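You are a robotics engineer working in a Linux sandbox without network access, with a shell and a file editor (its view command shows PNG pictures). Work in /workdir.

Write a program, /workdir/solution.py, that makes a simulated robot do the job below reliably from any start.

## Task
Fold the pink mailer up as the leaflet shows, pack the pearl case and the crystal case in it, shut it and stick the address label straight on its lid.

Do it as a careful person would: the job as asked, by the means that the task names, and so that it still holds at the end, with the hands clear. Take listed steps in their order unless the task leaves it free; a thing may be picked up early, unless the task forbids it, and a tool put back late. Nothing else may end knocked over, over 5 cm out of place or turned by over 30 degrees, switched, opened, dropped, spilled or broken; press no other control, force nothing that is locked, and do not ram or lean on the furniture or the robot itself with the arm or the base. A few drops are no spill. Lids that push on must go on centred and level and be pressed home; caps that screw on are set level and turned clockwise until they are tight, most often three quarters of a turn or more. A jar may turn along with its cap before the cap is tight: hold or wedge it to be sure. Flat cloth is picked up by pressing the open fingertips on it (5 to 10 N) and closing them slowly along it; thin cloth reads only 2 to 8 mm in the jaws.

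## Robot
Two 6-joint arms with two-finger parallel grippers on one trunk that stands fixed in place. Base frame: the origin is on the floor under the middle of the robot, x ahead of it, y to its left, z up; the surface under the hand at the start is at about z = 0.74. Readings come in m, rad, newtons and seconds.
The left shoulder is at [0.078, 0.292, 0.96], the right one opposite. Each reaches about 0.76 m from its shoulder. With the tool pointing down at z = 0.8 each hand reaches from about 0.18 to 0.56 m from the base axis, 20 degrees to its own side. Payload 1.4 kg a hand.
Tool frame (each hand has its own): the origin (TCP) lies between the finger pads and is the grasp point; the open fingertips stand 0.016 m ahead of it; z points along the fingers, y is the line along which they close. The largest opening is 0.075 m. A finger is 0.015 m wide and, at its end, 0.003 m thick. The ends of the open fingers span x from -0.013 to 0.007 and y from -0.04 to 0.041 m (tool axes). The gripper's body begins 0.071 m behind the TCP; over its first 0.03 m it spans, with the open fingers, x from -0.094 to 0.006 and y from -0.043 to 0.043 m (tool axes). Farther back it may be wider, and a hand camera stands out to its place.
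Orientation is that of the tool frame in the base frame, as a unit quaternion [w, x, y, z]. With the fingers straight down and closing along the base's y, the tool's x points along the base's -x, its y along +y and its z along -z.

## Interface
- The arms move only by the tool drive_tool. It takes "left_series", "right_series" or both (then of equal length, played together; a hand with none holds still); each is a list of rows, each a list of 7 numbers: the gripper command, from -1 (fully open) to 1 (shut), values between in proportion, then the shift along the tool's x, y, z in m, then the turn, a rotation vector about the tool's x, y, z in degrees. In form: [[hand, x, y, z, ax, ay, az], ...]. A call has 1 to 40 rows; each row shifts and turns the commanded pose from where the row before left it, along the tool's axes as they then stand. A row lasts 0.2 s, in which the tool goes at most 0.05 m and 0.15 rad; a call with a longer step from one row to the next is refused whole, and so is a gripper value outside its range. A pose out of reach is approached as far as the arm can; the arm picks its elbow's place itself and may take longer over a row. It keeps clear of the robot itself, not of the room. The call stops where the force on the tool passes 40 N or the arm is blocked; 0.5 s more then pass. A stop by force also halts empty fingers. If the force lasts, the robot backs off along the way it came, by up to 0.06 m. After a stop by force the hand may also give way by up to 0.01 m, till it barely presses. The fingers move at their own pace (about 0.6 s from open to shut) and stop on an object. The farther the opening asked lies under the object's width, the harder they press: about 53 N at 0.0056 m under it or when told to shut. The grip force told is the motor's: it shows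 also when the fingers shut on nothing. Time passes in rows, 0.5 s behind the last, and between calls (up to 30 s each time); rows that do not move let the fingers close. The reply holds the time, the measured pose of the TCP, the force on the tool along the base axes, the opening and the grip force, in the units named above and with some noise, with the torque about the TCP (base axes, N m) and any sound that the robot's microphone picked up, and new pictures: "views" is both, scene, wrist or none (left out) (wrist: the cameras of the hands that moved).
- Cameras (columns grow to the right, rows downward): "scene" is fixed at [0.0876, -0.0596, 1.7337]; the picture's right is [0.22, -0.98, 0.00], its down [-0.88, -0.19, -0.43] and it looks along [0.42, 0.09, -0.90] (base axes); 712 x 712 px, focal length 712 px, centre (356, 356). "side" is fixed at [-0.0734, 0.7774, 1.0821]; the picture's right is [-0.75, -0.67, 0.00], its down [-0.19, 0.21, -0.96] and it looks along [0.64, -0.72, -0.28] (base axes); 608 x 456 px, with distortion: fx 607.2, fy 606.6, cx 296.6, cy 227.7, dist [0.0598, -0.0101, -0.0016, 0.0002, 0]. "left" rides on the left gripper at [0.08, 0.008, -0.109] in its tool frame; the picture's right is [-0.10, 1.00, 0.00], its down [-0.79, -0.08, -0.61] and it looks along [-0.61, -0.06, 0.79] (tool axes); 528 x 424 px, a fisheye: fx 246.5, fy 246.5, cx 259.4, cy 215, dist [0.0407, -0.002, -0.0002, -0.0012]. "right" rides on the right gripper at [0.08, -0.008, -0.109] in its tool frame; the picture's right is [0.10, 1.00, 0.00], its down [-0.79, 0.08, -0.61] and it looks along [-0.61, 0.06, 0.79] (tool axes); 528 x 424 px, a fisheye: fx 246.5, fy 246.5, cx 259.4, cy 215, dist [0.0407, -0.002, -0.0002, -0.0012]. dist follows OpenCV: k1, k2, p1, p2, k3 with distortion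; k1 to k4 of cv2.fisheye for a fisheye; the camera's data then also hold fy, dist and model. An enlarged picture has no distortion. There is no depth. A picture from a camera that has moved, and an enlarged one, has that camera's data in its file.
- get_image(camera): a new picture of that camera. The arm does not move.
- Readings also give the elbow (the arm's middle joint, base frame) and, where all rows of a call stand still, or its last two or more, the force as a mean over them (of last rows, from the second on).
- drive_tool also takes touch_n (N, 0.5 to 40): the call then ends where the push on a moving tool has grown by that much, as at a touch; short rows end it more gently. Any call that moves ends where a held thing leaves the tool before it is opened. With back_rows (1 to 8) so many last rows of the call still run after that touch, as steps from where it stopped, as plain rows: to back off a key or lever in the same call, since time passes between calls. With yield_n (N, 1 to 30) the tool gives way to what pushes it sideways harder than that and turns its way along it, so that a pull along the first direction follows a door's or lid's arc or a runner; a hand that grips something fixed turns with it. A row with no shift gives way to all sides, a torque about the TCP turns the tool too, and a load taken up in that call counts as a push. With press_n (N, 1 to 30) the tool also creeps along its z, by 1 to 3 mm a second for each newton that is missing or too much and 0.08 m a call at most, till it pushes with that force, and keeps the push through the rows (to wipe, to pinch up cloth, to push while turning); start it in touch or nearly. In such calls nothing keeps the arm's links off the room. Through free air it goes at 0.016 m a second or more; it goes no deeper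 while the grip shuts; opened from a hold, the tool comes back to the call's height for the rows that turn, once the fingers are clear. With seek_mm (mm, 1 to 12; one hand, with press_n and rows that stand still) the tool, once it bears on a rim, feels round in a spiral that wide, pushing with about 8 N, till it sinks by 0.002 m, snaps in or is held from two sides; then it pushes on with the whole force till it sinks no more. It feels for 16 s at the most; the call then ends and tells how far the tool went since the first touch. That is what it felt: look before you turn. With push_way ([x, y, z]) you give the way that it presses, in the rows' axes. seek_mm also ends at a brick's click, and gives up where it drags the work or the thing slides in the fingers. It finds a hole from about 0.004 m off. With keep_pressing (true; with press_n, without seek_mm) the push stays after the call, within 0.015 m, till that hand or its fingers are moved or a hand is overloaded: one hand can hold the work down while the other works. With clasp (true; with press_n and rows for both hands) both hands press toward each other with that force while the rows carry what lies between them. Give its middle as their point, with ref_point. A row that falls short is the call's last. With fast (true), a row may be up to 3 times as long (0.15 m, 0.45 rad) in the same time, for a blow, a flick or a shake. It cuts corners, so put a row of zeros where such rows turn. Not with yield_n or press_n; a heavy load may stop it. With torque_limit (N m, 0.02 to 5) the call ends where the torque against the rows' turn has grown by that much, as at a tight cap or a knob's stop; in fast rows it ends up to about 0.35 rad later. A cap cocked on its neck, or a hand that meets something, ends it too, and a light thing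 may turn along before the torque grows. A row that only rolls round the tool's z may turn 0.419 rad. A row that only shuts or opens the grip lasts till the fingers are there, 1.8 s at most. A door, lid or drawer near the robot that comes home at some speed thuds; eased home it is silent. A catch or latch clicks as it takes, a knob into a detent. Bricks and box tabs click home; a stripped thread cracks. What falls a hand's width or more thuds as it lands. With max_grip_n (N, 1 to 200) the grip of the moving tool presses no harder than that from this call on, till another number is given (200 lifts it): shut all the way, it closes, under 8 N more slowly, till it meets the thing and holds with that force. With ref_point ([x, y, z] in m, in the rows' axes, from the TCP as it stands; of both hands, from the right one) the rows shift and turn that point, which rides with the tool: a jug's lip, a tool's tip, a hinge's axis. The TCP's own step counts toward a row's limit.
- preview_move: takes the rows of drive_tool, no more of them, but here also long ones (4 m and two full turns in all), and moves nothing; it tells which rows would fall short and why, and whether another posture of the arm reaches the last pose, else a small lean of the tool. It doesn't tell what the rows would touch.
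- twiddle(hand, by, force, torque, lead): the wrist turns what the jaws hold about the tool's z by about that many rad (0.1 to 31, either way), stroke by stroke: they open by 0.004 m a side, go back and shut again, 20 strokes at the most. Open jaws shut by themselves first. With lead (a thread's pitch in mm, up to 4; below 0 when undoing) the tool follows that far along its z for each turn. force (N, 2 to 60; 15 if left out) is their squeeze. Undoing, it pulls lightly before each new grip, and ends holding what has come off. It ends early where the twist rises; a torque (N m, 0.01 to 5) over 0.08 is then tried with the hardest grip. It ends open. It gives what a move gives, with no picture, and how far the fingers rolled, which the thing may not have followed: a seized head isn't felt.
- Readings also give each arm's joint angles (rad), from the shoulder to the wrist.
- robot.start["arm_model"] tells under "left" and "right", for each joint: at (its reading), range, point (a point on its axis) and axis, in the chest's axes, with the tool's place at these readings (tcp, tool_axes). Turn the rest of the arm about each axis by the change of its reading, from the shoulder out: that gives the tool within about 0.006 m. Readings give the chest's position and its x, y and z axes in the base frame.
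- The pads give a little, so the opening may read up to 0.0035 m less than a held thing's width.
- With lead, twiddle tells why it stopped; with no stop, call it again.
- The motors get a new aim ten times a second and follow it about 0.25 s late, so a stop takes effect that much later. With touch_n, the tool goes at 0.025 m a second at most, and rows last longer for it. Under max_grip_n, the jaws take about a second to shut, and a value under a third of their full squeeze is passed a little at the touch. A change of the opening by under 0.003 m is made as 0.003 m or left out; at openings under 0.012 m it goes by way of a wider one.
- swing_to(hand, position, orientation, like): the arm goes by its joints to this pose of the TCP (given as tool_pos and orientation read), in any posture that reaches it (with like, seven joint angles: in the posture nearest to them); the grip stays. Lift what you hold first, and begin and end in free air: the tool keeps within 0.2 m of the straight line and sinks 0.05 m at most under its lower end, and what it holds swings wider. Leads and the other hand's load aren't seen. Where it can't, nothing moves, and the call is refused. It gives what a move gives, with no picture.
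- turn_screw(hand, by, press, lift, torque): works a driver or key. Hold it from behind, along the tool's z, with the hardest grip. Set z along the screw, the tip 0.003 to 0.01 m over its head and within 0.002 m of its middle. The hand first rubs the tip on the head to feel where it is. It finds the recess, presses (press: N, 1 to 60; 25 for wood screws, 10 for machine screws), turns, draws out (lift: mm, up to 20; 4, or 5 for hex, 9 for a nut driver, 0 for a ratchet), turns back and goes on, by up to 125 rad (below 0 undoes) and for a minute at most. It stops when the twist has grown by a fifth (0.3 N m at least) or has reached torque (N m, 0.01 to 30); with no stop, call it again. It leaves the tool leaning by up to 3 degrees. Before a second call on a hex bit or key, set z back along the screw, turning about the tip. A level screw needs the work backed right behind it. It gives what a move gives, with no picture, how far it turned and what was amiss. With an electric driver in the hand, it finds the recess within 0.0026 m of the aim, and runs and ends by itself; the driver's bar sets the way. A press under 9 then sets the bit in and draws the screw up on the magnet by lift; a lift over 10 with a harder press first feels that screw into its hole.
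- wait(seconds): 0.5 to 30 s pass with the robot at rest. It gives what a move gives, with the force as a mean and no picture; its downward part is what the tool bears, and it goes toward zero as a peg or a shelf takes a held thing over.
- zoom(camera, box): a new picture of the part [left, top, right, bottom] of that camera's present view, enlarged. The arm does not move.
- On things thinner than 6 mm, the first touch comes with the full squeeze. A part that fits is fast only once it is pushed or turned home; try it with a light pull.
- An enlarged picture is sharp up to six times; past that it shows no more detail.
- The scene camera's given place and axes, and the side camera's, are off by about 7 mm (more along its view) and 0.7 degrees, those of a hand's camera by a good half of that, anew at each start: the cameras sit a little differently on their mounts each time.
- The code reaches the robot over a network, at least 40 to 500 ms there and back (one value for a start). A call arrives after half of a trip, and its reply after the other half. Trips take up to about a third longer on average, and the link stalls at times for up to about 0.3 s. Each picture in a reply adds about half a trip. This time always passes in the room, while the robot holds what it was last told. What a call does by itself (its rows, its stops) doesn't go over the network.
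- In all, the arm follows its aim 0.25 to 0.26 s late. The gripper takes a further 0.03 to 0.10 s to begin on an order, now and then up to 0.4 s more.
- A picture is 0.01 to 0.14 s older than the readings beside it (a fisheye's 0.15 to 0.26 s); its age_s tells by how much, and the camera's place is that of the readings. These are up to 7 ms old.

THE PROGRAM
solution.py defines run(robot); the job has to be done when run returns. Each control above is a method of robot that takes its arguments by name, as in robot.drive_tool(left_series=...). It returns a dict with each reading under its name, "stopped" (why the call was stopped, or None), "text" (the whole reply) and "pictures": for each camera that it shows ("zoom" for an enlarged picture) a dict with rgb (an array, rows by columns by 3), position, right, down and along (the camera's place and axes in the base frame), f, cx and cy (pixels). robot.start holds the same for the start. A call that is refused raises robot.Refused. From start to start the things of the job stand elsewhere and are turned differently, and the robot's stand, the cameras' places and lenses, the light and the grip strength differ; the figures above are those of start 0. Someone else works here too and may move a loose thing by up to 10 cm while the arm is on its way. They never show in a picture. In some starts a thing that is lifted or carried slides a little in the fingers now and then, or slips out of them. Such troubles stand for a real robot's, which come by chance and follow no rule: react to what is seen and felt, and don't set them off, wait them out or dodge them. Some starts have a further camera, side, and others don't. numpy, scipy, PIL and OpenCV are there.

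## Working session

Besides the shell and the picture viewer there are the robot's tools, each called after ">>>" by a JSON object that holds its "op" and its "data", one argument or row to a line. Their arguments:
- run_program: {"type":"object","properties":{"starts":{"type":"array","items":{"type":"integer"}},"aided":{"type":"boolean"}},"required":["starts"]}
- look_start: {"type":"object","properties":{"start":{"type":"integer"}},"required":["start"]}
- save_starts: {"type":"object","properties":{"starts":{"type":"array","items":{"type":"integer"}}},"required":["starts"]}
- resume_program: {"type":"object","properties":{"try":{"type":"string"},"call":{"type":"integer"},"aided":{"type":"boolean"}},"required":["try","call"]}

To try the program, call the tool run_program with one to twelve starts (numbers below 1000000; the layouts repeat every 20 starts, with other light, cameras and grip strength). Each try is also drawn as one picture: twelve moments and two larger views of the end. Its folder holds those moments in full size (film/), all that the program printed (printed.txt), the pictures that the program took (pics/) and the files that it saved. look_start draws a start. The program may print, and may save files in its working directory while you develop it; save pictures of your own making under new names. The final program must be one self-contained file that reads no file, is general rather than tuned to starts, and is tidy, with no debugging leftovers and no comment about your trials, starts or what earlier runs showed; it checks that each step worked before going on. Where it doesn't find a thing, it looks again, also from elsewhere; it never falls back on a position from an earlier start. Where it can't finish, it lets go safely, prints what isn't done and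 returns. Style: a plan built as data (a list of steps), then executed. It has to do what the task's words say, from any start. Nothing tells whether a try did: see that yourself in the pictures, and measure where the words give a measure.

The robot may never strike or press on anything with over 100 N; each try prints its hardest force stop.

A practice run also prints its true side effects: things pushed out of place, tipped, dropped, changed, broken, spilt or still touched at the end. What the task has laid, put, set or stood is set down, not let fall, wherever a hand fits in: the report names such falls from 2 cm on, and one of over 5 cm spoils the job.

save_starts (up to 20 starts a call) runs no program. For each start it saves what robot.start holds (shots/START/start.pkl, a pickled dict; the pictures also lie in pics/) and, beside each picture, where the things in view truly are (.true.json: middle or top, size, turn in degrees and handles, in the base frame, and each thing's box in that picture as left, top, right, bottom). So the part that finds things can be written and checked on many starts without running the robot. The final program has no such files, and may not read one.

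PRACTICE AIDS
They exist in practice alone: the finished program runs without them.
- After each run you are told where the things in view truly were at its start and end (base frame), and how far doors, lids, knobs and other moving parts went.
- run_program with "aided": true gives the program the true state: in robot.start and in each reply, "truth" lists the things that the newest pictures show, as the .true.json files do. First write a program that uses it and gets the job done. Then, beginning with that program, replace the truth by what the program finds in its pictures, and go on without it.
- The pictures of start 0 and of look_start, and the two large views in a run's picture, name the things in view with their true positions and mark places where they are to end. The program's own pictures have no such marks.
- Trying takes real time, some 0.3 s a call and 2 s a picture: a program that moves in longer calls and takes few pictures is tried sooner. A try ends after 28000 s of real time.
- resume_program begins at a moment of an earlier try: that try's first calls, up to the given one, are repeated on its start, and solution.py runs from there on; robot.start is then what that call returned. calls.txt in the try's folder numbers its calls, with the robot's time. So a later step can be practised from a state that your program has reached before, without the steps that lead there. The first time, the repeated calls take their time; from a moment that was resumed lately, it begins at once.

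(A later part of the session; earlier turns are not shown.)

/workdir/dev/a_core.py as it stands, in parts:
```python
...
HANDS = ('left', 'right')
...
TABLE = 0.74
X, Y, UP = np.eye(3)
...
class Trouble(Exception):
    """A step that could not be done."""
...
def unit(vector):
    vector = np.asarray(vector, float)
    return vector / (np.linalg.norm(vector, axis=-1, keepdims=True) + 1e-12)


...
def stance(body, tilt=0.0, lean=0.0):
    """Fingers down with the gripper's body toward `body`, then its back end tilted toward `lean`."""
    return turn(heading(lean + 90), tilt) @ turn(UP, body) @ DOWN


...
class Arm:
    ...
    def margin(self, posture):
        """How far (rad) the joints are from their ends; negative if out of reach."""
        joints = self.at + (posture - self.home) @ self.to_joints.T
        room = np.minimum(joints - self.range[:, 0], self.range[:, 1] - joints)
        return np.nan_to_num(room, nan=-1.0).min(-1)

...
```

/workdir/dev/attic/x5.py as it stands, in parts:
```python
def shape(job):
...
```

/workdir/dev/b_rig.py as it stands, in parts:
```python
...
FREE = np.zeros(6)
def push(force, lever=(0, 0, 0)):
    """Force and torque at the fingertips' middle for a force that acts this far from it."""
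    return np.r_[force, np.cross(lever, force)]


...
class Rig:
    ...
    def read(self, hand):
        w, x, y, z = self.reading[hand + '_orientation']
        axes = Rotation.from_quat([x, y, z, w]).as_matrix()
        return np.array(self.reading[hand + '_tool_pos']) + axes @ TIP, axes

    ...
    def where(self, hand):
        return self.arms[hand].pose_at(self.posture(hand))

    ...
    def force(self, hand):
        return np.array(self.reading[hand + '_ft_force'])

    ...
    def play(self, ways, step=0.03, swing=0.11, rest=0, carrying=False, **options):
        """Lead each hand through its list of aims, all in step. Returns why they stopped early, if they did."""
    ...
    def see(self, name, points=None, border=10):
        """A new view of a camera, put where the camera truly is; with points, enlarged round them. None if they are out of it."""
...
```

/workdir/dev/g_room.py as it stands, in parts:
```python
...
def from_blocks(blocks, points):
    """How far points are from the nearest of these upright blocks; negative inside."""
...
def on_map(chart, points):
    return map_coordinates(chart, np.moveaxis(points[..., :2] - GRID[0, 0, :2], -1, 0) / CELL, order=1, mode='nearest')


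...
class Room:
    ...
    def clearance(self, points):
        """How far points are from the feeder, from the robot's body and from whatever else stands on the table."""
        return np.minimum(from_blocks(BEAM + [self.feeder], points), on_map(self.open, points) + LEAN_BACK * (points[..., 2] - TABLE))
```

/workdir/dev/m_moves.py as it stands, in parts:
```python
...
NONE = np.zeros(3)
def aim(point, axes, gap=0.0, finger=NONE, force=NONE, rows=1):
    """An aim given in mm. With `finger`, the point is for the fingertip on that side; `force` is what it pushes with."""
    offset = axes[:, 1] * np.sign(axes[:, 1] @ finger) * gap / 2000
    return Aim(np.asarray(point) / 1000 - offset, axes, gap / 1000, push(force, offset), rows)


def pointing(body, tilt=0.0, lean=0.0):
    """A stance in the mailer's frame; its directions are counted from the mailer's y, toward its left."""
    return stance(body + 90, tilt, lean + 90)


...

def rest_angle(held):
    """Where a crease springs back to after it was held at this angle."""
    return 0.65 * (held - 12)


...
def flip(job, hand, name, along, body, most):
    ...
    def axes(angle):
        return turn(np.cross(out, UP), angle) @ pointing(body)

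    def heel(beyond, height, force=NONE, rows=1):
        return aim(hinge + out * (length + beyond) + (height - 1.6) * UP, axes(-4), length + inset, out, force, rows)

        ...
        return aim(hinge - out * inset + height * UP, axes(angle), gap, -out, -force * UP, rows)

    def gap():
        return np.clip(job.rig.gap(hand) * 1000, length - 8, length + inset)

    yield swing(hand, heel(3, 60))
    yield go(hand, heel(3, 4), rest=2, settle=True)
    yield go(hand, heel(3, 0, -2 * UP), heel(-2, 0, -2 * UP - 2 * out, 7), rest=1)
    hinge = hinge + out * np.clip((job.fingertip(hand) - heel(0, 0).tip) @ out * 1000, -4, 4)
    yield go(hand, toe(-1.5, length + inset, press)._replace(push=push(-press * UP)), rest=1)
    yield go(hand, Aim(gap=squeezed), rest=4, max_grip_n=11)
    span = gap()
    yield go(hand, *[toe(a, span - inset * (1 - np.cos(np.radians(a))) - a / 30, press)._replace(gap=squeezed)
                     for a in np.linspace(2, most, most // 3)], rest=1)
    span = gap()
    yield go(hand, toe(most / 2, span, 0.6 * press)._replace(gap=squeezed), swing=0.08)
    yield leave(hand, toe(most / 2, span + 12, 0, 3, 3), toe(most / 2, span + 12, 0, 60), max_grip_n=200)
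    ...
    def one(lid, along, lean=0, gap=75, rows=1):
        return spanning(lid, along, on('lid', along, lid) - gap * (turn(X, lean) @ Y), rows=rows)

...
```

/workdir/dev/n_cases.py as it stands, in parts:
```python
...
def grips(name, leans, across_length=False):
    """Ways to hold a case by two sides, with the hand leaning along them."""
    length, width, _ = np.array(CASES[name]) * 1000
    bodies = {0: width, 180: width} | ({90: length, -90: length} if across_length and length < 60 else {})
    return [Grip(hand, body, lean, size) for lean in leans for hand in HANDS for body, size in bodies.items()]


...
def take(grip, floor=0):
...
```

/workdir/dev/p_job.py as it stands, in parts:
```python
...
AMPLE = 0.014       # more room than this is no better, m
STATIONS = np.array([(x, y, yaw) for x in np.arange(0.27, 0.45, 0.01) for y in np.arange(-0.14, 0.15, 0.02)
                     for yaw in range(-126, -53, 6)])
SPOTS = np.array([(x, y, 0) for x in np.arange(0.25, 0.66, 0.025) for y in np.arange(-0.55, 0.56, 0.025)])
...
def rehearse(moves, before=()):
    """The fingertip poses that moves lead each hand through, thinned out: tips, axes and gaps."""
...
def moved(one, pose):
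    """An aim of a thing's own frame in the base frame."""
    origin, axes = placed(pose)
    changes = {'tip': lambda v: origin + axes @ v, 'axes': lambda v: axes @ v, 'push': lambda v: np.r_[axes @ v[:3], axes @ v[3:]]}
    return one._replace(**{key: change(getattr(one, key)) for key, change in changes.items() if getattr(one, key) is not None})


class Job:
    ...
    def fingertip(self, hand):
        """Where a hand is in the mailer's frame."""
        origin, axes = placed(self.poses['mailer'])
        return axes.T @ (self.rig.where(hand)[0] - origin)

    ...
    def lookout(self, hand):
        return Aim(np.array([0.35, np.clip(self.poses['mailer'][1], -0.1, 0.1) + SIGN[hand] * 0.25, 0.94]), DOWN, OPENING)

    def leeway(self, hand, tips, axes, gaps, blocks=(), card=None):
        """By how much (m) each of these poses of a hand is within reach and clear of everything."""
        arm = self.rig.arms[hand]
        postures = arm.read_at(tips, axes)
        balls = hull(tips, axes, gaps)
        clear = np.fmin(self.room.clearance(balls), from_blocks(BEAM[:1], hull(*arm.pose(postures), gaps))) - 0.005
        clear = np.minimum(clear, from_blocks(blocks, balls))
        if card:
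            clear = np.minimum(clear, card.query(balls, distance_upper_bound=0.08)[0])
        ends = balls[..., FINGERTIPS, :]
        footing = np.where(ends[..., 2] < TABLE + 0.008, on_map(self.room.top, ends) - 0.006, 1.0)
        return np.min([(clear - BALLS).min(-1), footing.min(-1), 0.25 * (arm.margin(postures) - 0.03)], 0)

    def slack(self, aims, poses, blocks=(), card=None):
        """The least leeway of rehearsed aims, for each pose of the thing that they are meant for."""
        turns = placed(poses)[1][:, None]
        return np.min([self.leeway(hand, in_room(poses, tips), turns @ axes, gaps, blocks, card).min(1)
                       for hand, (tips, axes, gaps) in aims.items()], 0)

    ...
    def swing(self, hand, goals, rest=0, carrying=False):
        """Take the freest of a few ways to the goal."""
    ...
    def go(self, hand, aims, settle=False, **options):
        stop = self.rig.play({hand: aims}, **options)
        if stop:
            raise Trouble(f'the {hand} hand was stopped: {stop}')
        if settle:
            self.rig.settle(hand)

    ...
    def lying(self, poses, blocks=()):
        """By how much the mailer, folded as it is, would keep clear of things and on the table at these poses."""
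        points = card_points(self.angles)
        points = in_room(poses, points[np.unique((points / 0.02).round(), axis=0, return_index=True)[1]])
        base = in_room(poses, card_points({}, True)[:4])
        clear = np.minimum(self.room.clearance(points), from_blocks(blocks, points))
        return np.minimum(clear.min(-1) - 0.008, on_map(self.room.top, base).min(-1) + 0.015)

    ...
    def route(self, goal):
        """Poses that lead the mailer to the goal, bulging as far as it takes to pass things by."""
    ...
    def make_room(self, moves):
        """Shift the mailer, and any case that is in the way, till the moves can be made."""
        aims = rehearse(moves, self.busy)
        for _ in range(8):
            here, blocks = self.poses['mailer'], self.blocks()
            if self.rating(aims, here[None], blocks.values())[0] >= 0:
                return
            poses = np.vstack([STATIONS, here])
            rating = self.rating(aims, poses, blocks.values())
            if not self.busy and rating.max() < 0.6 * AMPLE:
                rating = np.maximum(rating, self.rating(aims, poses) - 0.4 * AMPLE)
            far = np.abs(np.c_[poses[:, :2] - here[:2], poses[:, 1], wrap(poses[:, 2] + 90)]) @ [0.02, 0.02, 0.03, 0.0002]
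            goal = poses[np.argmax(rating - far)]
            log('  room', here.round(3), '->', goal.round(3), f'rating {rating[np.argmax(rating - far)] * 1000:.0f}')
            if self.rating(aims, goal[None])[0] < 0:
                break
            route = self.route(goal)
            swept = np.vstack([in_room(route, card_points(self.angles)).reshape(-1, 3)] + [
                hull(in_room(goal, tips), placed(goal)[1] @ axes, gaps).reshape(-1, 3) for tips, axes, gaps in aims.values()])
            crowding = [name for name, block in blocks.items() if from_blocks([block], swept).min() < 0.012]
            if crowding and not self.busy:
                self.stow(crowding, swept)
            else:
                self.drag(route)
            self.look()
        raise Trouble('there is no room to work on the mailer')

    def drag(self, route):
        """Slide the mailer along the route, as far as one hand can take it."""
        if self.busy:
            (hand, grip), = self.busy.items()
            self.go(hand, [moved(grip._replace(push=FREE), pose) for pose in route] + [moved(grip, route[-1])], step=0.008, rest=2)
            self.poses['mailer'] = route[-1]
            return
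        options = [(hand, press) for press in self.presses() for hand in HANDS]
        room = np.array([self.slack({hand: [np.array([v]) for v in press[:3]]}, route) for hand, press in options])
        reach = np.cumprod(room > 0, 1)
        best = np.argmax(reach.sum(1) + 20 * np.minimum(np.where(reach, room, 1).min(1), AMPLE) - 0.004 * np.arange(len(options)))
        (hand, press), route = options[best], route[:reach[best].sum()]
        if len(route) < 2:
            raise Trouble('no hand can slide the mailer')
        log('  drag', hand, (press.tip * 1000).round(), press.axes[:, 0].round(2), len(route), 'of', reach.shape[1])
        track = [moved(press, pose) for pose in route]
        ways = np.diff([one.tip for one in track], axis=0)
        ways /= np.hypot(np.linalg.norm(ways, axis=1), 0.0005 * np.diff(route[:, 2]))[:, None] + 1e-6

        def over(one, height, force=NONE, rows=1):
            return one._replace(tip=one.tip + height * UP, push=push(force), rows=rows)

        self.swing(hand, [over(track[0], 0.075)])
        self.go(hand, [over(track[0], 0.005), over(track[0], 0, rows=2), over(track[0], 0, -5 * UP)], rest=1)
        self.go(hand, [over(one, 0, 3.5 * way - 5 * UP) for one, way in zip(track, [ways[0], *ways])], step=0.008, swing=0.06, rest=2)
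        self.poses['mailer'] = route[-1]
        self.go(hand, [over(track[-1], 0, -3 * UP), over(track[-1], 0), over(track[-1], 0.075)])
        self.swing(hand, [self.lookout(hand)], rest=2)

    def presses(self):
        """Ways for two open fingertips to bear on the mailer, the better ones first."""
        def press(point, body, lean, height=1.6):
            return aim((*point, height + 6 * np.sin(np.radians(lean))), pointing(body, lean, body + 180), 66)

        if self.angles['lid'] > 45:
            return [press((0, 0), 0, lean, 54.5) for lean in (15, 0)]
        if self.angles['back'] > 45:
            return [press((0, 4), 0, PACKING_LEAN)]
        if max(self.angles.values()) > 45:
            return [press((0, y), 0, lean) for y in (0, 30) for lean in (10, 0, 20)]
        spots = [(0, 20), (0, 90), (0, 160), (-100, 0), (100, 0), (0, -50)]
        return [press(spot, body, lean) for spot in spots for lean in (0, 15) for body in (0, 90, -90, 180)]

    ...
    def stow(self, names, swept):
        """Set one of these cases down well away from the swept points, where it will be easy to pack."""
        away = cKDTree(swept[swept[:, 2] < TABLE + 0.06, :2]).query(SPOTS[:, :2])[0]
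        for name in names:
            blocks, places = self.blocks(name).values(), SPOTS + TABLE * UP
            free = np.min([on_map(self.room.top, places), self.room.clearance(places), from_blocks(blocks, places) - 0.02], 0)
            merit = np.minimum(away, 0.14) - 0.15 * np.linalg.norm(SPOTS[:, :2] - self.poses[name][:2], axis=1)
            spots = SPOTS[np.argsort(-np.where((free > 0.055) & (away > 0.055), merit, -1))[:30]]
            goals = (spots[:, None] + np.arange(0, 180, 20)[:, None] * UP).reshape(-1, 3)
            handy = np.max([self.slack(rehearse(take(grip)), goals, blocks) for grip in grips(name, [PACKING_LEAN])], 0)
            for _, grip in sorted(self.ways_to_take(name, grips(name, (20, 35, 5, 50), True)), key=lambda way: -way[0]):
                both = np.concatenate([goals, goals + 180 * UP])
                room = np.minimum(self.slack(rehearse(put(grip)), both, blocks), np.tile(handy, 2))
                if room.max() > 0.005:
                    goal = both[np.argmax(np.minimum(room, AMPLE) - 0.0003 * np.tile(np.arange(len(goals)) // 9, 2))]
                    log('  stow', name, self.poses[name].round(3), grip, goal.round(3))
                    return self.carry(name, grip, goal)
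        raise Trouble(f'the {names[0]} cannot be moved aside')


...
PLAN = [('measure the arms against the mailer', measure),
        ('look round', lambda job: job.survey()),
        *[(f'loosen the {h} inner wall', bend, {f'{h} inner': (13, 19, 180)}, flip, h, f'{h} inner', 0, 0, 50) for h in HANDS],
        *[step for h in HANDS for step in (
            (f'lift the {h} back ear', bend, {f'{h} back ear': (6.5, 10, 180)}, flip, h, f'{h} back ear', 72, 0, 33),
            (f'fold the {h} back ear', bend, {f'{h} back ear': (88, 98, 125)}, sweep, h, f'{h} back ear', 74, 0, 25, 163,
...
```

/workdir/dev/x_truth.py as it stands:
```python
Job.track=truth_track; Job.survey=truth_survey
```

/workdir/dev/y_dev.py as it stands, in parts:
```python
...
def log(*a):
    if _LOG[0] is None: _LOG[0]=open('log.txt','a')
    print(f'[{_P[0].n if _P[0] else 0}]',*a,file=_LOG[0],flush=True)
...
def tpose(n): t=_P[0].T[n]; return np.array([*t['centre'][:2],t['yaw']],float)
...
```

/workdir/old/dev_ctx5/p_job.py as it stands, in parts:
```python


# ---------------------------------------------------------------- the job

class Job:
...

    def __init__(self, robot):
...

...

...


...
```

```bash
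cd /workdir/dev; python3 - <<'E'
import re
def sub(f,a,b,n=1):
    s=open(f).read(); assert s.count(a)>=1,(f,a); open(f,'w').write(s.replace(a,b) if n==0 else s.replace(a,b,n))
sub('m_moves.py',"""        return np.clip(job.rig.gap(hand) * 1000, length - 8, length + inset)
""","""        return length + min(if_small(job.rig.gap(hand) * 1000 - length, 9), inset)
""")
sub('m_moves.py',"hinge + out * np.clip((job.fingertip(hand) - heel(0, 0).tip) @ out * 1000, -4, 4)","hinge + out * if_small((job.fingertip(hand) - heel(0, 0).tip) @ out * 1000, 5)")
sub('m_moves.py',"def rest_angle(held):",'''def if_small(deviation, most):
    """A felt deviation, or none if it is too large to be one, as when the moves are only rehearsed."""
    return deviation * (abs(deviation) < most)


def rest_angle(held):''')
sub('p_job.py',"0.25 * (arm.margin(postures) - 0.03)","0.25 * (arm.margin(postures) - 0.04)")
sub('p_job.py',"clear.min(-1) - 0.008","clear.min(-1) - 0.002")
sub('p_job.py',"range(-126, -53, 6)","range(-138, -47, 6)")
s=open('p_job.py').read()
a=s.index('    def drag(self, route):'); b=s.index('    def presses(self):')
s=s[:a]+'''    def drag(self, name, route, presses):
        """Slide a thing along the route under two fingertips, as far as one hand can take it."""
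        options = [(hand, press) for press in presses for hand in HANDS]
        room = np.array([self.slack({hand: [np.array([v]) for v in press[:3]]}, route) for hand, press in options])
        reach = np.cumprod(room > 0, 1)
        best = np.argmax(reach.sum(1) + 20 * np.minimum(np.where(reach, room, 1).min(1), AMPLE) - 0.2 * np.linspace(0, 1, len(options)))
        (hand, press), route = options[best], route[:reach[best].sum()]
        if len(route) < 2:
            raise Trouble(f'no hand can slide the {name}')
        log('  drag', name, hand, (press.tip * 1000).round(), press.axes[:, 0].round(2), len(route), 'of', reach.shape[1])
        track = [moved(press, pose) for pose in route]
        ways = np.diff([one.tip for one in track], axis=0)
        ways /= np.hypot(np.linalg.norm(ways, axis=1), 0.0005 * np.diff(route[:, 2]))[:, None] + 1e-6

        def over(one, height, force=NONE, rows=1):
            return one._replace(tip=one.tip + height * UP, push=push(force), rows=rows)

        self.swing(hand, [over(track[0], 0.075)])
        self.go(hand, [over(track[0], 0.005), over(track[0], 0, rows=2), over(track[0], 0, -5 * UP)], rest=1)
        self.go(hand, [over(one, 0, 3.5 * way - 5 * UP) for one, way in zip(track, [ways[0], *ways])], step=0.008, swing=0.06, rest=2)
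        self.poses[name] = route[-1]
        self.go(hand, [over(track[-1], 0, -3 * UP), over(track[-1], 0), over(track[-1], 0.075)])
        self.swing(hand, [self.lookout(hand)], rest=2)

    def tow(self, route):
        """Lead the mailer along the route with the hand that holds it."""
        (hand, grip), = self.busy.items()
        self.go(hand, [moved(grip._replace(push=FREE), pose) for pose in route] + [moved(grip, route[-1])], step=0.008, rest=2)
        self.poses['mailer'] = route[-1]

'''+s[b:]
s=s.replace('''            if crowding and not self.busy:
                self.stow(crowding, swept)
            else:
                self.drag(route)
''','''            if self.busy:
                self.tow(route)
            elif crowding:
                self.stow(crowding, swept)
            else:
                self.drag('mailer', route, self.presses())
''')
s=s.replace('''            blocks, places = self.blocks(name).values(), SPOTS + TABLE * UP
            free = np.min([on_map(self.room.top, places), self.room.clearance(places), from_blocks(blocks, places) - 0.02], 0)
''','''            blocks, free = self.blocks(name).values(), self.bare(name)
''')
s=s.replace("grips(name, (20, 35, 5, 50), True)","grips(name, (20, 35, 5, 50, -15), True)")
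s=s.replace('''        raise Trouble(f'the {names[0]} cannot be moved aside')
''','''        self.fetch(names[0])

    def bare(self, name):
        """How much bare table there is round each spot, if this case is not counted."""
        places = SPOTS + TABLE * UP
        return np.min([on_map(self.room.top, places), self.room.clearance(places), from_blocks(self.blocks(name).values(), places) - 0.02], 0)

    def fetch(self, name):
        """Slide a case that no hand can take to the nearest spot where one can."""
        start, blocks, card = self.poses[name], self.blocks(name).values(), self.card()
        goals = SPOTS[(self.bare(name) > 0.045) & (card.query(SPOTS + TABLE * UP)[0] > 0.05)] + start * UP
        room = np.max([self.slack(rehearse(take(grip, 2)), goals, blocks, card) for grip in grips(name, (35, 5))], 0)
        goal = goals[np.argmax(np.minimum(room, AMPLE) - 0.15 * np.linalg.norm(goals - start, axis=1))]
        presses = [aim((0, 0, 16 + 6 * np.sin(np.radians(lean))), stance(body, lean, body + way), 20)
                   for lean in (0, 20, 35) for way in (180, 0) for body in range(0, 360, 30)]
        self.drag(name, np.linspace(start, goal, 12), presses)
''')
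open('p_job.py','w').write(s)
sub('dry',"        elif '  stow ' in l","        elif '  drag ' in l and 'case' in l: out.append('F'+w[2][0])\n        elif '  stow ' in l")
E
./bld x_truth.py; time ./dryall
```

```text
built 84361
0 2:38,2,-90r14 3:35,0,-90r14 4:33,0,-90r14 9:38,0,-90r14 16s ok
1 2:29,-4,-96r14 3:30,-6,-90r14 4:27,-4,-96r14 5:32,-6,-90r14 8:34,-6,-90r14 9:38,-8,-90r14 21s ok
2 2:27,-12,-138r8 Sp 2:29,-6,-108r14 3:30,-6,-90r14 4:27,-4,-84r14 5:32,-6,-90r14 8:34,-6,-90r14 9:38,-8,-90r14 11:36,-8,-84r14 13:41,-14,-90r14 15:41,0,-90r14 Sc Sp 27s ok
3 2:37,2,-90r14 3:35,0,-90r14 4:33,0,-90r14 7:33,0,-96r14 9:38,0,-90r14 17s ok
4 2:34,0,-90r14 Sp 2:34,0,-90r14 9:38,-4,-90r13 10:37,6,-96r14 13:39,-2,-90r14 14:42,6,-90r14 19:42,0,-90r14 20:40,0,-90r14 31s ok
5 3:31,0,-90r14 8:34,0,-90r13 9:36,-4,-126r14 10:34,0,-90r13 13:39,-2,-90r14 14:39,8,-84r14 Sp 19:39,0,-90r14 25s ok
6 2:31,0,-90r14 8:34,0,-90r14 9:38,0,-90r14 Sc 11s ok
7 2:29,-12,-138r13 Sc 2:30,-6,-108r13 Sp 2:30,0,-90r14 5:31,0,-84r14 8:34,0,-138r14 Sc 8:32,0,-132r14 9:34,0,-138r14 10:32,2,-84r10 11:32,2,-96r11 13:39,0,-96r11 27s ok
8 3:34,0,-90r14 9:38,0,-90r14 9s ok
9 2:30,0,-90r14 5:32,0,-90r14 8:33,2,-90r9 9:35,0,-132r14 Sc 9:35,0,-132r14 10:32,4,-84r13 11:32,0,-96r13 13:39,-2,-90r14 14:39,8,-90r14 Sc Sc Sc Sc 25s  sol.Trouble: the crystal case is not in the mailer
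10 2:30,-2,-90r14 5:31,-6,-84r14 8:34,-6,-90r13 Sc 8:34,0,-90r14 9:37,2,-114r14 10:35,0,-90r14 13:39,-2,-90r14 14:39,4,-90r14 26s ok
11 3:29,4,-84r8 Sp 3:29,4,-84r14 5:32,0,-90r14 7:32,4,-90r13 8:34,0,-96r14 9:37,0,-114r14 10:38,-2,-108r13 13:40,0,-96r13 14:39,14,-90r14 19:39,0,-90r14 32s ok
12 2:30,0,-90r14 5:31,0,-84r14 8:32,0,-132r14 9:34,2,-138r14 10:32,2,-84r13 11:32,2,-102r14 12:31,0,-84r14 13:39,0,-96r11 14:36,8,-90r14 Sp 27s ok
13 2:34,0,-90r14 8:39,0,-90r14 Sp 8:37,0,-90r14 13:39,-2,-90r14 18s ok
14 3:35,0,-90r14 4:33,0,-90r14 9:38,0,-90r14 12s ok
15 6:32,0,-90r14 8:34,0,-90r14 9:38,0,-90r14 12s ok
16 3:35,0,-90r14 4:33,0,-90r14 9:38,0,-90r14 12s ok
17 2:30,0,-90r14 5:32,0,-90r14 8:33,0,-120r14 9:35,0,-132r14 10:32,0,-78r13 11:32,0,-96r13 13:39,-4,-90r14 14:39,10,-90r14 Fp 19:39,0,-90r14 30s ok
18 3:30,-6,-90r14 Sp 3:31,0,-90r14 7:31,0,-96r14 8:34,0,-90r14 9:37,2,-90r7 13:40,0,-96r14 Sc 18s ok
19 2:30,0,-90r14 5:32,0,-90r14 8:34,0,-90r14 9:38,0,-90r14 14s ok
real	3m31.565s
user	6m15.687s
sys	0m25.229s
```

>>> {"op": "run_program", "data": {
  "starts": [15],
  "aided": true
}}

```text
start 15: the program ran to its end; ended at 648 s after 299 calls; force stops 0; side effects: none; picture: runs/059_start15/film.png
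truly, at the start (base frame, m): pink mailer middle [0.354, 0.019, 0.741], turned -81.0 degrees; pearl case middle [0.572, 0.284, 0.748], turned 77.0 degrees; pink mailer inside top [0.358, 0.019, 0.742], turned -81.0 degrees; crystal case middle [0.456, 0.288, 0.748], turned 117.0 degrees; address label middle [0.562, -0.215, 0.815], turned -54.0 degrees; pink mailer right front ear middle [0.294, -0.104, 0.741], turned to -0.0 degrees (shut 90.0, open 0.0); pink mailer right outer wall middle [0.372, -0.1, 0.741], turned to -0.0 degrees (shut 90.0, open 0.0); pink mailer right wall top middle [0.377, -0.129, 0.741], turned to 0.0 degrees (shut 90.0, open 0.0); pink mailer right inner wall middle [0.382, -0.158, 0.741], turned to 0.0 degrees (shut 90.0, open 0.0); pink mailer front wall middle [0.276, 0.006, 0.741], turned to 0.0 degrees (shut 90.0, open 0.0); pink mailer right back ear middle [0.448, -0.08, 0.741], turned to 0.0 degrees (shut 90.0, open 0.0); pink mailer back wall middle [0.433, 0.031, 0.741], turned to -0.0 degrees (shut 90.0, open 0.0); pink mailer left inner wall middle [0.327, 0.196, 0.741], turned to 0.0 degrees (shut 90.0, open 0.0); pink mailer left wall top middle [0.331, 0.166, 0.741], turned to 0.0 degrees (shut 90.0, open 0.0); pink mailer left outer wall middle [0.336, 0.137, 0.741], turned to -0.0 degrees (shut 90.0, open 0.0); pink mailer right lid wing middle [0.527, -0.058, 0.741], turned to 0.0 degrees (shut 90.0, open 0.0)
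truly, at the end (base frame, m): pink mailer middle [0.371, -0.001, 0.741], turned -87.0 degrees; pearl case middle [0.572, 0.284, 0.748], turned 77.0 degrees; pink mailer inside top [0.375, -0.001, 0.743], turned -87.0 degrees; crystal case middle [0.456, 0.288, 0.748], turned 117.0 degrees; address label middle [0.562, -0.215, 0.815], turned -54.0 degrees; pink mailer right inner wall middle [0.382, -0.179, 0.75], turned to 18.8 degrees (shut 90.0, open 0.0); pink mailer left inner wall middle [0.361, 0.176, 0.75], turned to 20.1 degrees (shut 90.0, open 0.0); pink mailer right wall top middle [0.38, -0.151, 0.741], turned to -1.0 degrees (shut 90.0, open 0.0); pink mailer left wall top middle [0.363, 0.148, 0.741], turned to -0.9 degrees (shut 90.0, open 0.0); pink mailer right outer wall middle [0.378, -0.121, 0.741], turned to 0.1 degrees (shut 90.0, open 0.0); pink mailer left outer wall middle [0.365, 0.118, 0.741], turned to 0.1 degrees (shut 90.0, open 0.0); pink mailer right front ear middle [0.3, -0.118, 0.741], turned to 0.2 degrees (shut 90.0, open 0.0); pink mailer left front ear middle [0.287, 0.106, 0.741], turned to 0.4 degrees (shut 90.0, open 0.0); pink mailer left back ear middle [0.444, 0.091, 0.764], turned to 93.4 degrees (shut 90.0, open 0.0); pink mailer right back ear middle [0.454, -0.086, 0.764], turned to 89.3 degrees (shut 90.0, open 0.0); pink mailer left lid wing middle [0.524, 0.11, 0.741], turned to 0.2 degrees (shut 90.0, open 0.0)
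truly, parts that move: pink mailer right front ear turns from 90 (shut) to 0 (open) degrees: -0 at the start, -0 to 0.2 on the way, 0.2 at the end; pink mailer right outer wall turns from 90 (shut) to 0 (open) degrees: -0 at the start, -0.2 to 0.2 on the way, 0.1 at the end; pink mailer right wall top turns from 90 (shut) to 0 (open) degrees: 0 at the start, -2 to 0 on the way, -1 at the end; pink mailer right inner wall turns from 90 (shut) to 0 (open) degrees: 0 at the start, 0 to 52.9 on the way, 18.8 at the end; pink mailer front wall turns from 90 (shut) to 0 (open) degrees: 0 at the start, 0 to 0.2 on the way, 0.1 at the end; pink mailer right back ear turns from 90 (shut) to 0 (open) degrees: 0 at the start, 0 to 160.4 on the way, 89.3 at the end; pink mailer back wall turns from 90 (shut) to 0 (open) degrees: -0 at the start, -0.1 to 0.2 on the way, 0 at the end; pink mailer left inner wall turns from 90 (shut) to 0 (open) degrees: 0 at the start, 0 to 52 on the way, 20.1 at the end
```

```bash
cd /workdir/dev; W=170 ./lg | grep -v '^\[[0-9]*\]     \. ' ; W=170 ./lg | tail -32
```

```text
/workdir/runs/059_start15
[0] === step 0 measure the arms against the mailer cpu 0
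[48] calibration [  0.3539   0.0176 -81.1437] [0.4 0.7 2.2 3.  1.4 1.2 0.9 0.7 0.4 1.5 2.9 1.5 0.6 0.9] [5, 5] [array([-0.8, -0.3, -0.3,  0.7,  1.5, -1.2]), array([ 0.1, 
[49] camera scene 348 [ 0.0188  0.0055 -0.0061]
[50] camera side 310 [ 0.0046  0.0025 -0.0045]
[50] === step 1 look round cpu 2
[57] === step 2 loosen the left inner wall cpu 3
[73]   look [  0.355   0.014 -81.   ] off 1,-4,0 li=20 
[73] === step 3 loosen the right inner wall cpu 3
[89]   look [  0.355   0.023 -82.   ] off 0,9,-1 ri=18 
[89] === step 4 lift the left back ear cpu 3
[103]   look [  0.356   0.018 -82.   ] off 1,-5,0 lbe=9 
[103] === step 5 fold the left back ear cpu 3
[117]   look [  0.356   0.018 -82.   ] off 0,0,0 lbe=94 
[117] === step 6 lift the right back ear cpu 3
[117]   room [  0.356   0.018 -82.   ] -> [  0.32   0.   -90.  ] rating 14
[117]   drag mailer left [0. 0. 3.] [-0.   -0.98 -0.17] 6 of 6
[126]   look [  0.334   0.006 -85.   ] off 14,6,5  
[126]   room [  0.334   0.006 -85.   ] -> [  0.32   0.   -90.  ] rating 14
[126]   drag mailer left [0. 0. 3.] [-0.   -0.98 -0.17] 4 of 4
[135]   look [  0.325   0.001 -87.   ] off 5,1,3  
[151]   look [  0.325   0.006 -86.   ] off 0,5,1 rbe=14 
[151] === step 7 fold the right back ear cpu 7
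[151]   room [  0.325   0.006 -86.   ] -> [  0.32   0.   -90.  ] rating 14
[151]   drag mailer left [0. 0. 3.] [-0.   -0.98 -0.17] 3 of 3
[160]   look [  0.322   0.002 -87.   ] off 2,2,3  
[174]   look [  0.322   0.002 -87.   ] off 0,0,0 rbe=95 
[174] === step 8 lift the front wall cpu 10
[174]   room [  0.322   0.002 -87.   ] -> [  0.34   0.   -90.  ] rating 14
[174]   drag mailer left [0. 0. 3.] [-0.   -0.98 -0.17] 4 of 4
[183]   look [  0.333   0.    -87.   ] off -7,0,3  
[199]   look [  0.339   0.001 -87.   ] off 6,1,0 f=9 unseen ['front']
[199] === step 9 raise the front wall cpu 12
[199]   room [  0.339   0.001 -87.   ] -> [  0.38   0.   -90.  ] rating 14
[199]   drag mailer left [0. 0. 3.] [-0.   -0.98 -0.17] 6 of 6
[208]   look [  0.357  -0.001 -87.   ] off -23,-1,3  
[208]   room [  0.357  -0.001 -87.   ] -> [  0.38   0.   -90.  ] rating 14
[208]   drag mailer left [0. 0. 3.] [-0.   -0.98 -0.17] 4 of 4
[217]   look [  0.371  -0.002 -87.   ] off -9,-2,3  
[231]   look [  0.371  -0.001 -87.   ] off 0,1,0 f=87 unseen ['front']
[231] === step 10 fold the right front ear cpu 17
[248]   look [  0.371  -0.001 -87.   ] off 0,0,0  
[265]   look [  0.371  -0.001 -87.   ] off 0,0,0  
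[282]   look [  0.371  -0.001 -87.   ] off 0,0,0  
[299]   look [  0.371  -0.001 -87.   ] off 0,0,0  
[299] Traceback line 1529, in bend < line 1636, in run <run_path>.Trouble: the card does not stay at the wanted angle
[239]     . r L -48,-61,20 e -6,-7,-5 F 0.0,0.8,0.8 g0 | R 67,-49,22 e -0,1,-1 F 0.3,0.6,0.5 g12  | box 0,0,1 0 t0 lbe=93 li=20 rbe=89 ri=19
[241]     . r L -48,-61,20 e -6,-7,-5 F -0.6,0.6,1.6 g0 | R 99,-45,71 e -2,1,-2 F -0.4,0.4,-0.1 g44  | box 0,0,1 0 t0 lbe=93 li=20 rbe=89 ri=19
[242]     . l L -42,-60,95 e 0,-2,-0 F 0.3,0.2,-1.3 g24 | R 99,-45,71 e -2,1,-2 F 0.1,0.9,-1.4 g44  | box 0,0,1 0 t0 lbe=93 li=20 rbe=89 ri=19
[248]   look [  0.371  -0.001 -87.   ] off 0,0,0  
[251]     . l L -42,-55,26 e -0,-1,1 F 0.7,0.1,-0.2 g31  | box 0,0,1 0 t0 lbe=93 li=20 ri=19
[252]     . l L -42,-56,25 e 0,-2,0 F 0.0,0.4,-0.7 g0  | box 0,0,1 0 t0 lbe=93 li=20 ri=19
[253]     . l L -49,-61,20 e -7,-7,-5 F 0.6,-0.2,0.1 g0  | box 0,0,1 0 t0 lbe=93 li=20 ri=19
[254]     . r L -49,-61,20 e -7,-7,-5 F 0.5,0.6,-0.6 g0 | R 124,-90,23 e -2,2,-0 F 0.4,1.1,0.6 g45  | box 0,0,1 0 t0 lbe=93 li=20 ri=19
[255]     . r L -49,-61,20 e -7,-7,-5 F -0.4,-0.6,1.2 g0 | R 73,-45,22 e -2,-1,-1 F 0.5,-0.0,0.0 g24  | box 0,0,1 0 t0 lbe=93 li=20 rbe=89 ri=19
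[256]     . r L -49,-61,20 e -7,-7,-5 F -1.4,0.5,0.2 g0 | R 66,-50,22 e -1,-0,-1 F 0.3,1.7,0.3 g12  | box 0,0,1 0 t0 lbe=93 li=20 rbe=89 ri=19
[258]     . r L -49,-61,20 e -7,-7,-5 F -0.2,0.2,0.1 g0 | R 101,-46,71 e -0,0,-2 F -0.1,0.7,-0.5 g44  | box 0,0,1 0 t0 lbe=93 li=20 rbe=89 ri=19
[259]     . l L -42,-60,94 e 0,-2,-1 F 0.1,0.4,-1.0 g24 | R 101,-46,71 e -0,0,-2 F 0.3,0.7,-1.0 g44  | box 0,0,1 0 t0 lbe=93 li=20 rbe=89 ri=19
[265]   look [  0.371  -0.001 -87.   ] off 0,0,0  
[268]     . l L -42,-55,25 e -0,-1,-0 F 0.4,-0.1,1.6 g33  | box 0,0,1 0 t0 lbe=93 li=20 ri=19
[269]     . l L -42,-55,25 e 0,-2,-0 F -0.5,-0.3,-0.6 g0  | box 0,0,1 0 t0 lbe=93 li=20 ri=19
[270]     . l L -49,-61,19 e -7,-7,-6 F -0.8,-1.2,0.4 g0  | box 0,0,1 0 t0 lbe=93 li=20 ri=19
[271]     . r L -49,-61,19 e -7,-7,-6 F -0.9,-1.1,0.6 g0 | R 123,-89,23 e -2,2,-0 F -1.0,-1.0,0.5 g45  | box 0,0,1 0 t0 lbe=93 li=20 ri=19
[272]     . r L -49,-61,19 e -7,-7,-6 F 0.4,-0.2,0.3 g0 | R 73,-44,23 e -1,-1,0 F 0.4,-0.5,0.4 g24  | box 0,0,1 0 t0 lbe=93 li=20 rbe=89 ri=19
[273]     . r L -49,-61,19 e -7,-7,-6 F -0.8,-0.8,0.4 g0 | R 65,-51,22 e -2,-1,-1 F 0.5,0.4,-0.3 g12  | box 0,0,1 0 t0 lbe=93 li=20 rbe=89 ri=19
[275]     . r L -49,-61,19 e -7,-7,-6 F 0.4,-0.1,0.3 g0 | R 99,-46,72 e -2,1,-1 F -0.4,0.0,-0.1 g44  | box 0,0,1 0 t0 lbe=93 li=20 rbe=89 ri=19
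[276]     . l L -41,-59,93 e 1,-2,-2 F -0.6,-0.9,-1.5 g24 | R 99,-45,72 e -2,1,-1 F -0.3,-0.2,-0.6 g44  | box 0,0,1 0 t0 lbe=93 li=20 rbe=89 ri=19
[282]   look [  0.371  -0.001 -87.   ] off 0,0,0  
[285]     . l L -42,-56,25 e -0,-2,1 F 0.1,-0.7,0.9 g33  | box 0,0,1 0 t0 lbe=93 li=20 ri=19
[286]     . l L -42,-56,25 e 0,-3,0 F 0.1,-0.2,-0.1 g0  | box 0,0,1 0 t0 lbe=93 li=20 ri=19
[287]     . l L -48,-61,21 e -6,-7,-4 F 0.6,1.2,0.1 g0  | box 0,0,1 0 t0 lbe=93 li=20 ri=19
[288]     . r L -49,-61,21 e -7,-7,-4 F 0.6,-0.1,0.4 g0 | R 123,-92,22 e -3,-0,-1 F -0.0,-0.1,0.3 g45  | box 0,0,1 0 t0 lbe=93 li=20 ri=19
[289]     . r L -49,-61,21 e -7,-7,-4 F -0.8,0.4,0.2 g0 | R 73,-44,22 e -2,-1,-1 F 0.4,-1.1,-0.1 g24  | box 0,0,1 0 t0 lbe=93 li=20 rbe=89 ri=19
[290]     . r L -49,-61,21 e -7,-7,-4 F 0.7,0.5,0.3 g0 | R 65,-49,22 e -2,1,-1 F 0.1,-0.3,0.6 g12  | box 0,0,1 0 t0 lbe=93 li=20 rbe=89 ri=19
[292]     . r L -49,-61,20 e -7,-7,-4 F -0.2,-0.4,-0.6 g0 | R 99,-46,70 e -2,0,-3 F 0.8,-0.1,-1.3 g44  | box 0,0,1 0 t0 lbe=93 li=20 rbe=89 ri=19
[293]     . l L -43,-61,94 e -1,-3,-1 F 0.3,-0.4,0.2 g24 | R 99,-46,70 e -2,0,-3 F 0.7,-0.1,-0.2 g44  | box 0,0,1 0 t0 lbe=93 li=20 rbe=89 ri=19
[299]   look [  0.371  -0.001 -87.   ] off 0,0,0  
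[299] Traceback line 1529, in bend < line 1636, in run <run_path>.Trouble: the card does not stay at the wanted angle
```

```bash
cd /workdir/dev; grep -h -m1 calibration ../runs/0[2-5]*/log.txt | cut -c1-200 | tail -5; W=150 ./lg | sed -n '/step 8/,/step 10/p' | cut -c1-130 | head -32
```

```text
[46] calibration [  0.3534   0.0182 -81.2369] [0.9 0.2 2.2 2.4 0.9 1.2 0.9 1.  0.4 2.  3.1 1.7 0.7 0.7] [5, 5] [(array([-0.8, -0.5, -0.6,  0.5,  1.6, -1.1]), array([ 1.1, -2.5,  1.8])), (array([ 0.1, 
[48] calibration [  0.3539   0.0176 -81.1437] [0.4 0.7 2.2 3.  1.4 1.2 0.9 0.7 0.4 1.5 2.9 1.5 0.6 0.9] [5, 5] [array([-0.8, -0.3, -0.3,  0.7,  1.5, -1.2]), array([ 0.1, -0.6, -0.8,  0.4,  1.3, -5.2])
[174] === step 8 lift the front wall cpu 10
[174]   room [  0.322   0.002 -87.   ] -> [  0.34   0.   -90.  ] rating 14
[174]   drag mailer left [0. 0. 3.] [-0.   -0.98 -0.17] 4 of 4
[176]     . l   | box 0,0,1 0 t0 lbe=93 rbe=95
[177]     . l   | box 3,12,1 0 t0 lbe=93 rbe=95
[178]     . l   | box -0,-7,1 3 t0 lbe=93 rbe=95
[183]   look [  0.333   0.    -87.   ] off -7,0,3  
[188]     . l L -60,-81,6 e 0,0,-0 F -0.5,0.3,-0.8 g57  | box 0,0,1 0 t0 lbe=93 li=20 rbe=95 ri=19
[189]     . l L -57,-71,3 e 3,5,1 F 1.1,0.1,2.0 g57  | box 0,7,1 0 t0 lbe=93 li=20 rbe=95 ri=19
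[190]     . l L -57,-74,-0 e 3,4,-1 F 2.6,3.4,20.6 g56  | box 0,7,1 0 t0 lbe=93 li=20 rbe=95 ri=19
[191]     . l L -58,-77,-1 e 2,1,-2 F 2.6,-2.6,17.1 g46  | box 0,6,1 0 t0 lbe=93 li=20 rbe=95 ri=19
[192]     . l L -58,-65,9 e 2,3,-5 F 1.9,0.7,14.9 g29  | box 0,5,1 0 t0 lbe=93 li=20 rbe=95 ri=19
[193]     . l L -57,-71,6 e 3,4,-3 F 2.2,2.5,9.8 g29  | box 0,5,1 0 t0 lbe=93 li=20 rbe=95 ri=19
[194]     . l L -59,-82,70 e 1,-1,-0 F -0.3,0.4,0.0 g66  | box -1,6,1 0 t0 lbe=93 li=20 rbe=95 ri=19
[199]   look [  0.339   0.001 -87.   ] off 6,1,0 f=9 unseen ['front']
[199] === step 9 raise the front wall cpu 12
[199]   room [  0.339   0.001 -87.   ] -> [  0.38   0.   -90.  ] rating 14
[199]   drag mailer left [0. 0. 3.] [-0.   -0.98 -0.17] 6 of 6
[201]     . l   | box 0,0,1 0 t0 lbe=93 rbe=95
[202]     . l   | box 3,20,1 0 t0 lbe=93 rbe=95
[203]     . l   | box 1,-23,1 3 t0 lbe=93 rbe=95
[208]   look [  0.357  -0.001 -87.   ] off -23,-1,3  
[208]   room [  0.357  -0.001 -87.   ] -> [  0.38   0.   -90.  ] rating 14
[208]   drag mailer left [0. 0. 3.] [-0.   -0.98 -0.17] 4 of 4
[210]     . l   | box 0,0,1 0 t0 lbe=93 rbe=95
[211]     . l   | box 2,15,1 0 t0 lbe=93 rbe=95
[212]     . l   | box 2,-9,1 3 t0 lbe=93 rbe=95
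[217]   look [  0.371  -0.002 -87.   ] off -9,-2,3  
[220]     . r R 50,9,-1 e -0,-3,-3 F 1.0,1.0,21.7 g0  | box 0,0,1 0 t0 lbe=93 rbe=90 ri=19
[221]     . l R 49,9,-1 e -1,-3,-3 F 0.1,2.3,21.6 g0 | L -59,-119,5 e 1,-2,2 F -0.1,-0.3,0.9 g0  | box 0,0,1 0 t0 lbe=93 rbe=90 ri
[222]     . l R 49,9,-1 e -1,-3,-3 F 0.7,1.2,21.2 g0 | L -57,-17,27 e 3,2,1 F -0.5,-0.3,0.7 g0 apart 8 | box 0,0,1 0 t0 lbe=93 rbe
[224]     . l R 49,9,-1 e -1,-3,-3 F 1.7,0.5,21.1 g0 | L -58,-75,98 e 2,-3,1 F -0.2,-0.5,0.0 g0  | box -1,0,1 0 t0 lbe=93 rbe=89 r
```

```bash
cd /workdir/dev; grep -n "def " attic/x_base.py | tr '\n' ' ' | cut -c1-900; echo; grep -ln "drag\|def slide" attic/* ; grep -n -A22 "def drag\|def slide" attic/x_base.py | cut -c1-220 | head -50
```

```text
2:def ang(n): return _P[0].T[n]['now'] if n in _P[0].T else np.nan 5:def crease(name,along): 8:def flip(job,h,name,along,body,most,d=3,press=12): 24:def pin(job,h,point,R,force=14): 26:def unpin(job,h): 28:def drag(job,goal): 35:def drags(job,goal): 41:def lift(job,h,name,along,body,most): 44:def sweep(job,h,name,along,body,lean,first,last,pinned,hold=7): 47:    def at(a,off=0,F=0,z=0): 55:def inner(job): 59:def back_ear(job,h): 61:def front(job): 64:def hold_front(job,h): 67:def let_go(job,h,gap=0.024,up=0.07): 69:def front_ear(job,h): 71:    def at(a,off=0,F=0,z=0,wide=None): 80:def ear_hold(job,wall,lean,gap,F=0,z=0,r=21,y=73,yaw=0): 82:def back(job): 89:def chain(o,t,i,r,off): 92:def side(job,h): 94:    def at(p,tilt,gap,F=0): return {h:job.aim((s*p[0],0,p[1]),turn(Y,s*tilt)@pointing(0,np.interp(tilt,[45,62],[32,20]),180),gap,-s*X,-F*UP)} 95:    def go(tag,*ws,rest=1,**k): rig.play([

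attic/x10.py
attic/x11.py
attic/x9.py
attic/x_base.py
attic/x_lib.py.txt
attic/x_rec.py
28:def drag(job,goal):
29-    rig=job.rig; P={'left':(-122,0),'right':(122,0)}; start=job.pose; goal=np.array(goal)
30-    p0={h:job.at(*P[h]) for h in HANDS}; job.pose=goal; way={h:placed(goal)[1].T@unit(job.at(*P[h])-p0[h]) for h in HANDS}; job.pose=start
31-    A=lambda z,N=0,mu=0:{h:job.aim((*P[h],z),pointing(0,10,180),force=N*(mu*way[h]-UP)) for h in HANDS}
32-    rig.travel(A(75)); rig.play([A(6),A(1.6)|{'rows':2},A(1.6,3)],rest=1); fr=[A(1.6,3,1)]
33-    for t in np.linspace(0,1,9)[1:]: job.pose=start+t*(goal-start); fr.append(A(1.6,3,1))
34-    rig.play(fr,step=0.008,rest=2); rig.play([A(1.6,2),A(1.6),A(75)]); both(job,'up'); cheat(job)
35:def drags(job,goal):
36-    goal=np.array(goal)
37-    for i in range(3):
38-        if np.linalg.norm(job.pose[:2]-goal[:2])<0.008 or (i and globals().get('DRY')): break
39-        drag(job,goal)
40-    job.rig.travel({h:park(h) for h in HANDS})
41-def lift(job,h,name,along,body,most):
42-    for i in range(3):
43-        if flip(job,h,name,along,body,most): return 0.5*(most-12)
44-def sweep(job,h,name,along,body,lean,first,last,pinned,hold=7):
45-    rig=job.rig; H,n,L=crease(name,along); H=H-0.8*UP; R=turn(np.cross(n,UP),-lean)@pointing(body); face=101-lean
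46-    way=lambda a: n*np.cos(np.radians(a))+UP*np.sin(np.radians(a))
47-    def at(a,off=0,F=0,z=0):
48-        edge=H+L*way(a); b=max(a,face); depth=min(12,edge[2]-3) if a<90 else 12
49-        return job.aim(edge-depth*way(b)-(2.5+off)*way(b+90)+z*UP,R,0,force=F*way(b+90))
50-    rig.travel({h:at(first,9,0,50)}); pin(job,OTHER[h],*pinned); rig.play([{h:at(first,9)}],rest=1)
51-    F=1.2 if 'ear' in name else 2.5
52-    rig.play([{h:at(first,0,F),'rows':3}]+[{h:at(a,0,F)} for a in np.arange(first+5,last+.1,5)]+[{h:at(last,0,F)}],rest=2); both(job,'swept '+short(name))
53-    rig.robot.wait(seconds=hold); rest=0.65*(last-12)
54-    rig.play([{h:at(a,2)} for a in np.linspace(last,rest-5,7)]+[{h:at(rest-5,8)},{h:at(rest-5,10,0,55)}],rest=1); both(job,'rest'); unpin(job,OTHER[h]); cheat(job)
55-def inner(job):
56-    for h in HANDS:
57-        lift(job,h,h+' inner',0,0,50)
```

```bash
cd /workdir/dev; sed -i 's/@ out \* 1000, 5)/@ out * 1000, 12)/' m_moves.py; cat > x_exp.py <<'E'
def exp(job):
    rig=job.rig
    def trial(tag,presses,delta,N,mu,step=0.008):
        start=job.poses['mailer']; route=np.linspace(start,start+delta,8)
        T={h:[moved(p,q) for q in route] for h,p in presses.items()}
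        over=lambda one,z,F=NONE,rows=1: one._replace(tip=one.tip+z*UP,push=push(F),rows=rows)
        for h in T:
            if np.linalg.norm(rig.aim[h].tip-T[h][0].tip)>0.08: job.swing(h,[over(T[h][0],0.075)])
        rig.play({h:[over(t[0],0.005),over(t[0],0,rows=2),over(t[0],0,-N*UP)] for h,t in T.items()},rest=1)
        p0={h:rig.where(h) for h in T}
        rig.play({h:[over(o,0,mu*N*unit(t[-1].tip-t[0].tip)*(np.linalg.norm(t[-1].tip-t[0].tip)>0.005)-N*UP) for o in t] for h,t in T.items()},step=step,swing=0.06,rest=2)
        s=' | '.join(f"{((rig.where(h)[0]-p0[h][0])*1000).round()} want {((T[h][-1].tip-T[h][0].tip)*1000).round()} F {rig.force(h).round(1)}" for h in T)
        rig.play({h:[over(t[-1],0,-0.6*N*UP),over(t[-1],0),over(t[-1],0.03)] for h,t in T.items()},rest=1); rig.see('scene')
        job.poses['mailer']=tpose('mailer'); d=job.poses['mailer']-start
        log(tag,N,mu,'box',(d*[1000,1000,1]).round(),s)
    P=lambda x,y,gap=66,lean=0,body=0: aim((x,y,1.6+6*np.sin(np.radians(lean))),pointing(body,lean,body+180),gap)
    for N,mu,sg,step in((5,.7,1,.008),(2,.7,-1,.008),(12,.7,1,.008),(5,1.2,-1,.008),(5,.7,1,.002)): trial('one',{'left':P(0,0)},np.array([.04*sg,0,0]),N,mu,step)
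    trial('lean',{'left':P(0,0,66,20)},np.array([-.04,0,0]),5,.7)
    trial('rot',{'left':P(0,0)},np.array([0,0,20]),5,.7)
    trial('rot lid',{'left':P(-122,0,66)},np.array([0,0,-15]),5,.7)
    job.swing('left',[job.lookout('left')])
    for d in((.03,0,0),(0,0,-20),(0,0,20)): trial('two',{'left':P(-122,0,0,10),'right':P(122,0,0,10)},np.array(d),3,1)
PLAN[8:]=[('exp',exp)]
E
./bld -r 059 8 x_truth.py x_exp.py
```

```text
resume: try 059_start15 call 174
built 112210
```

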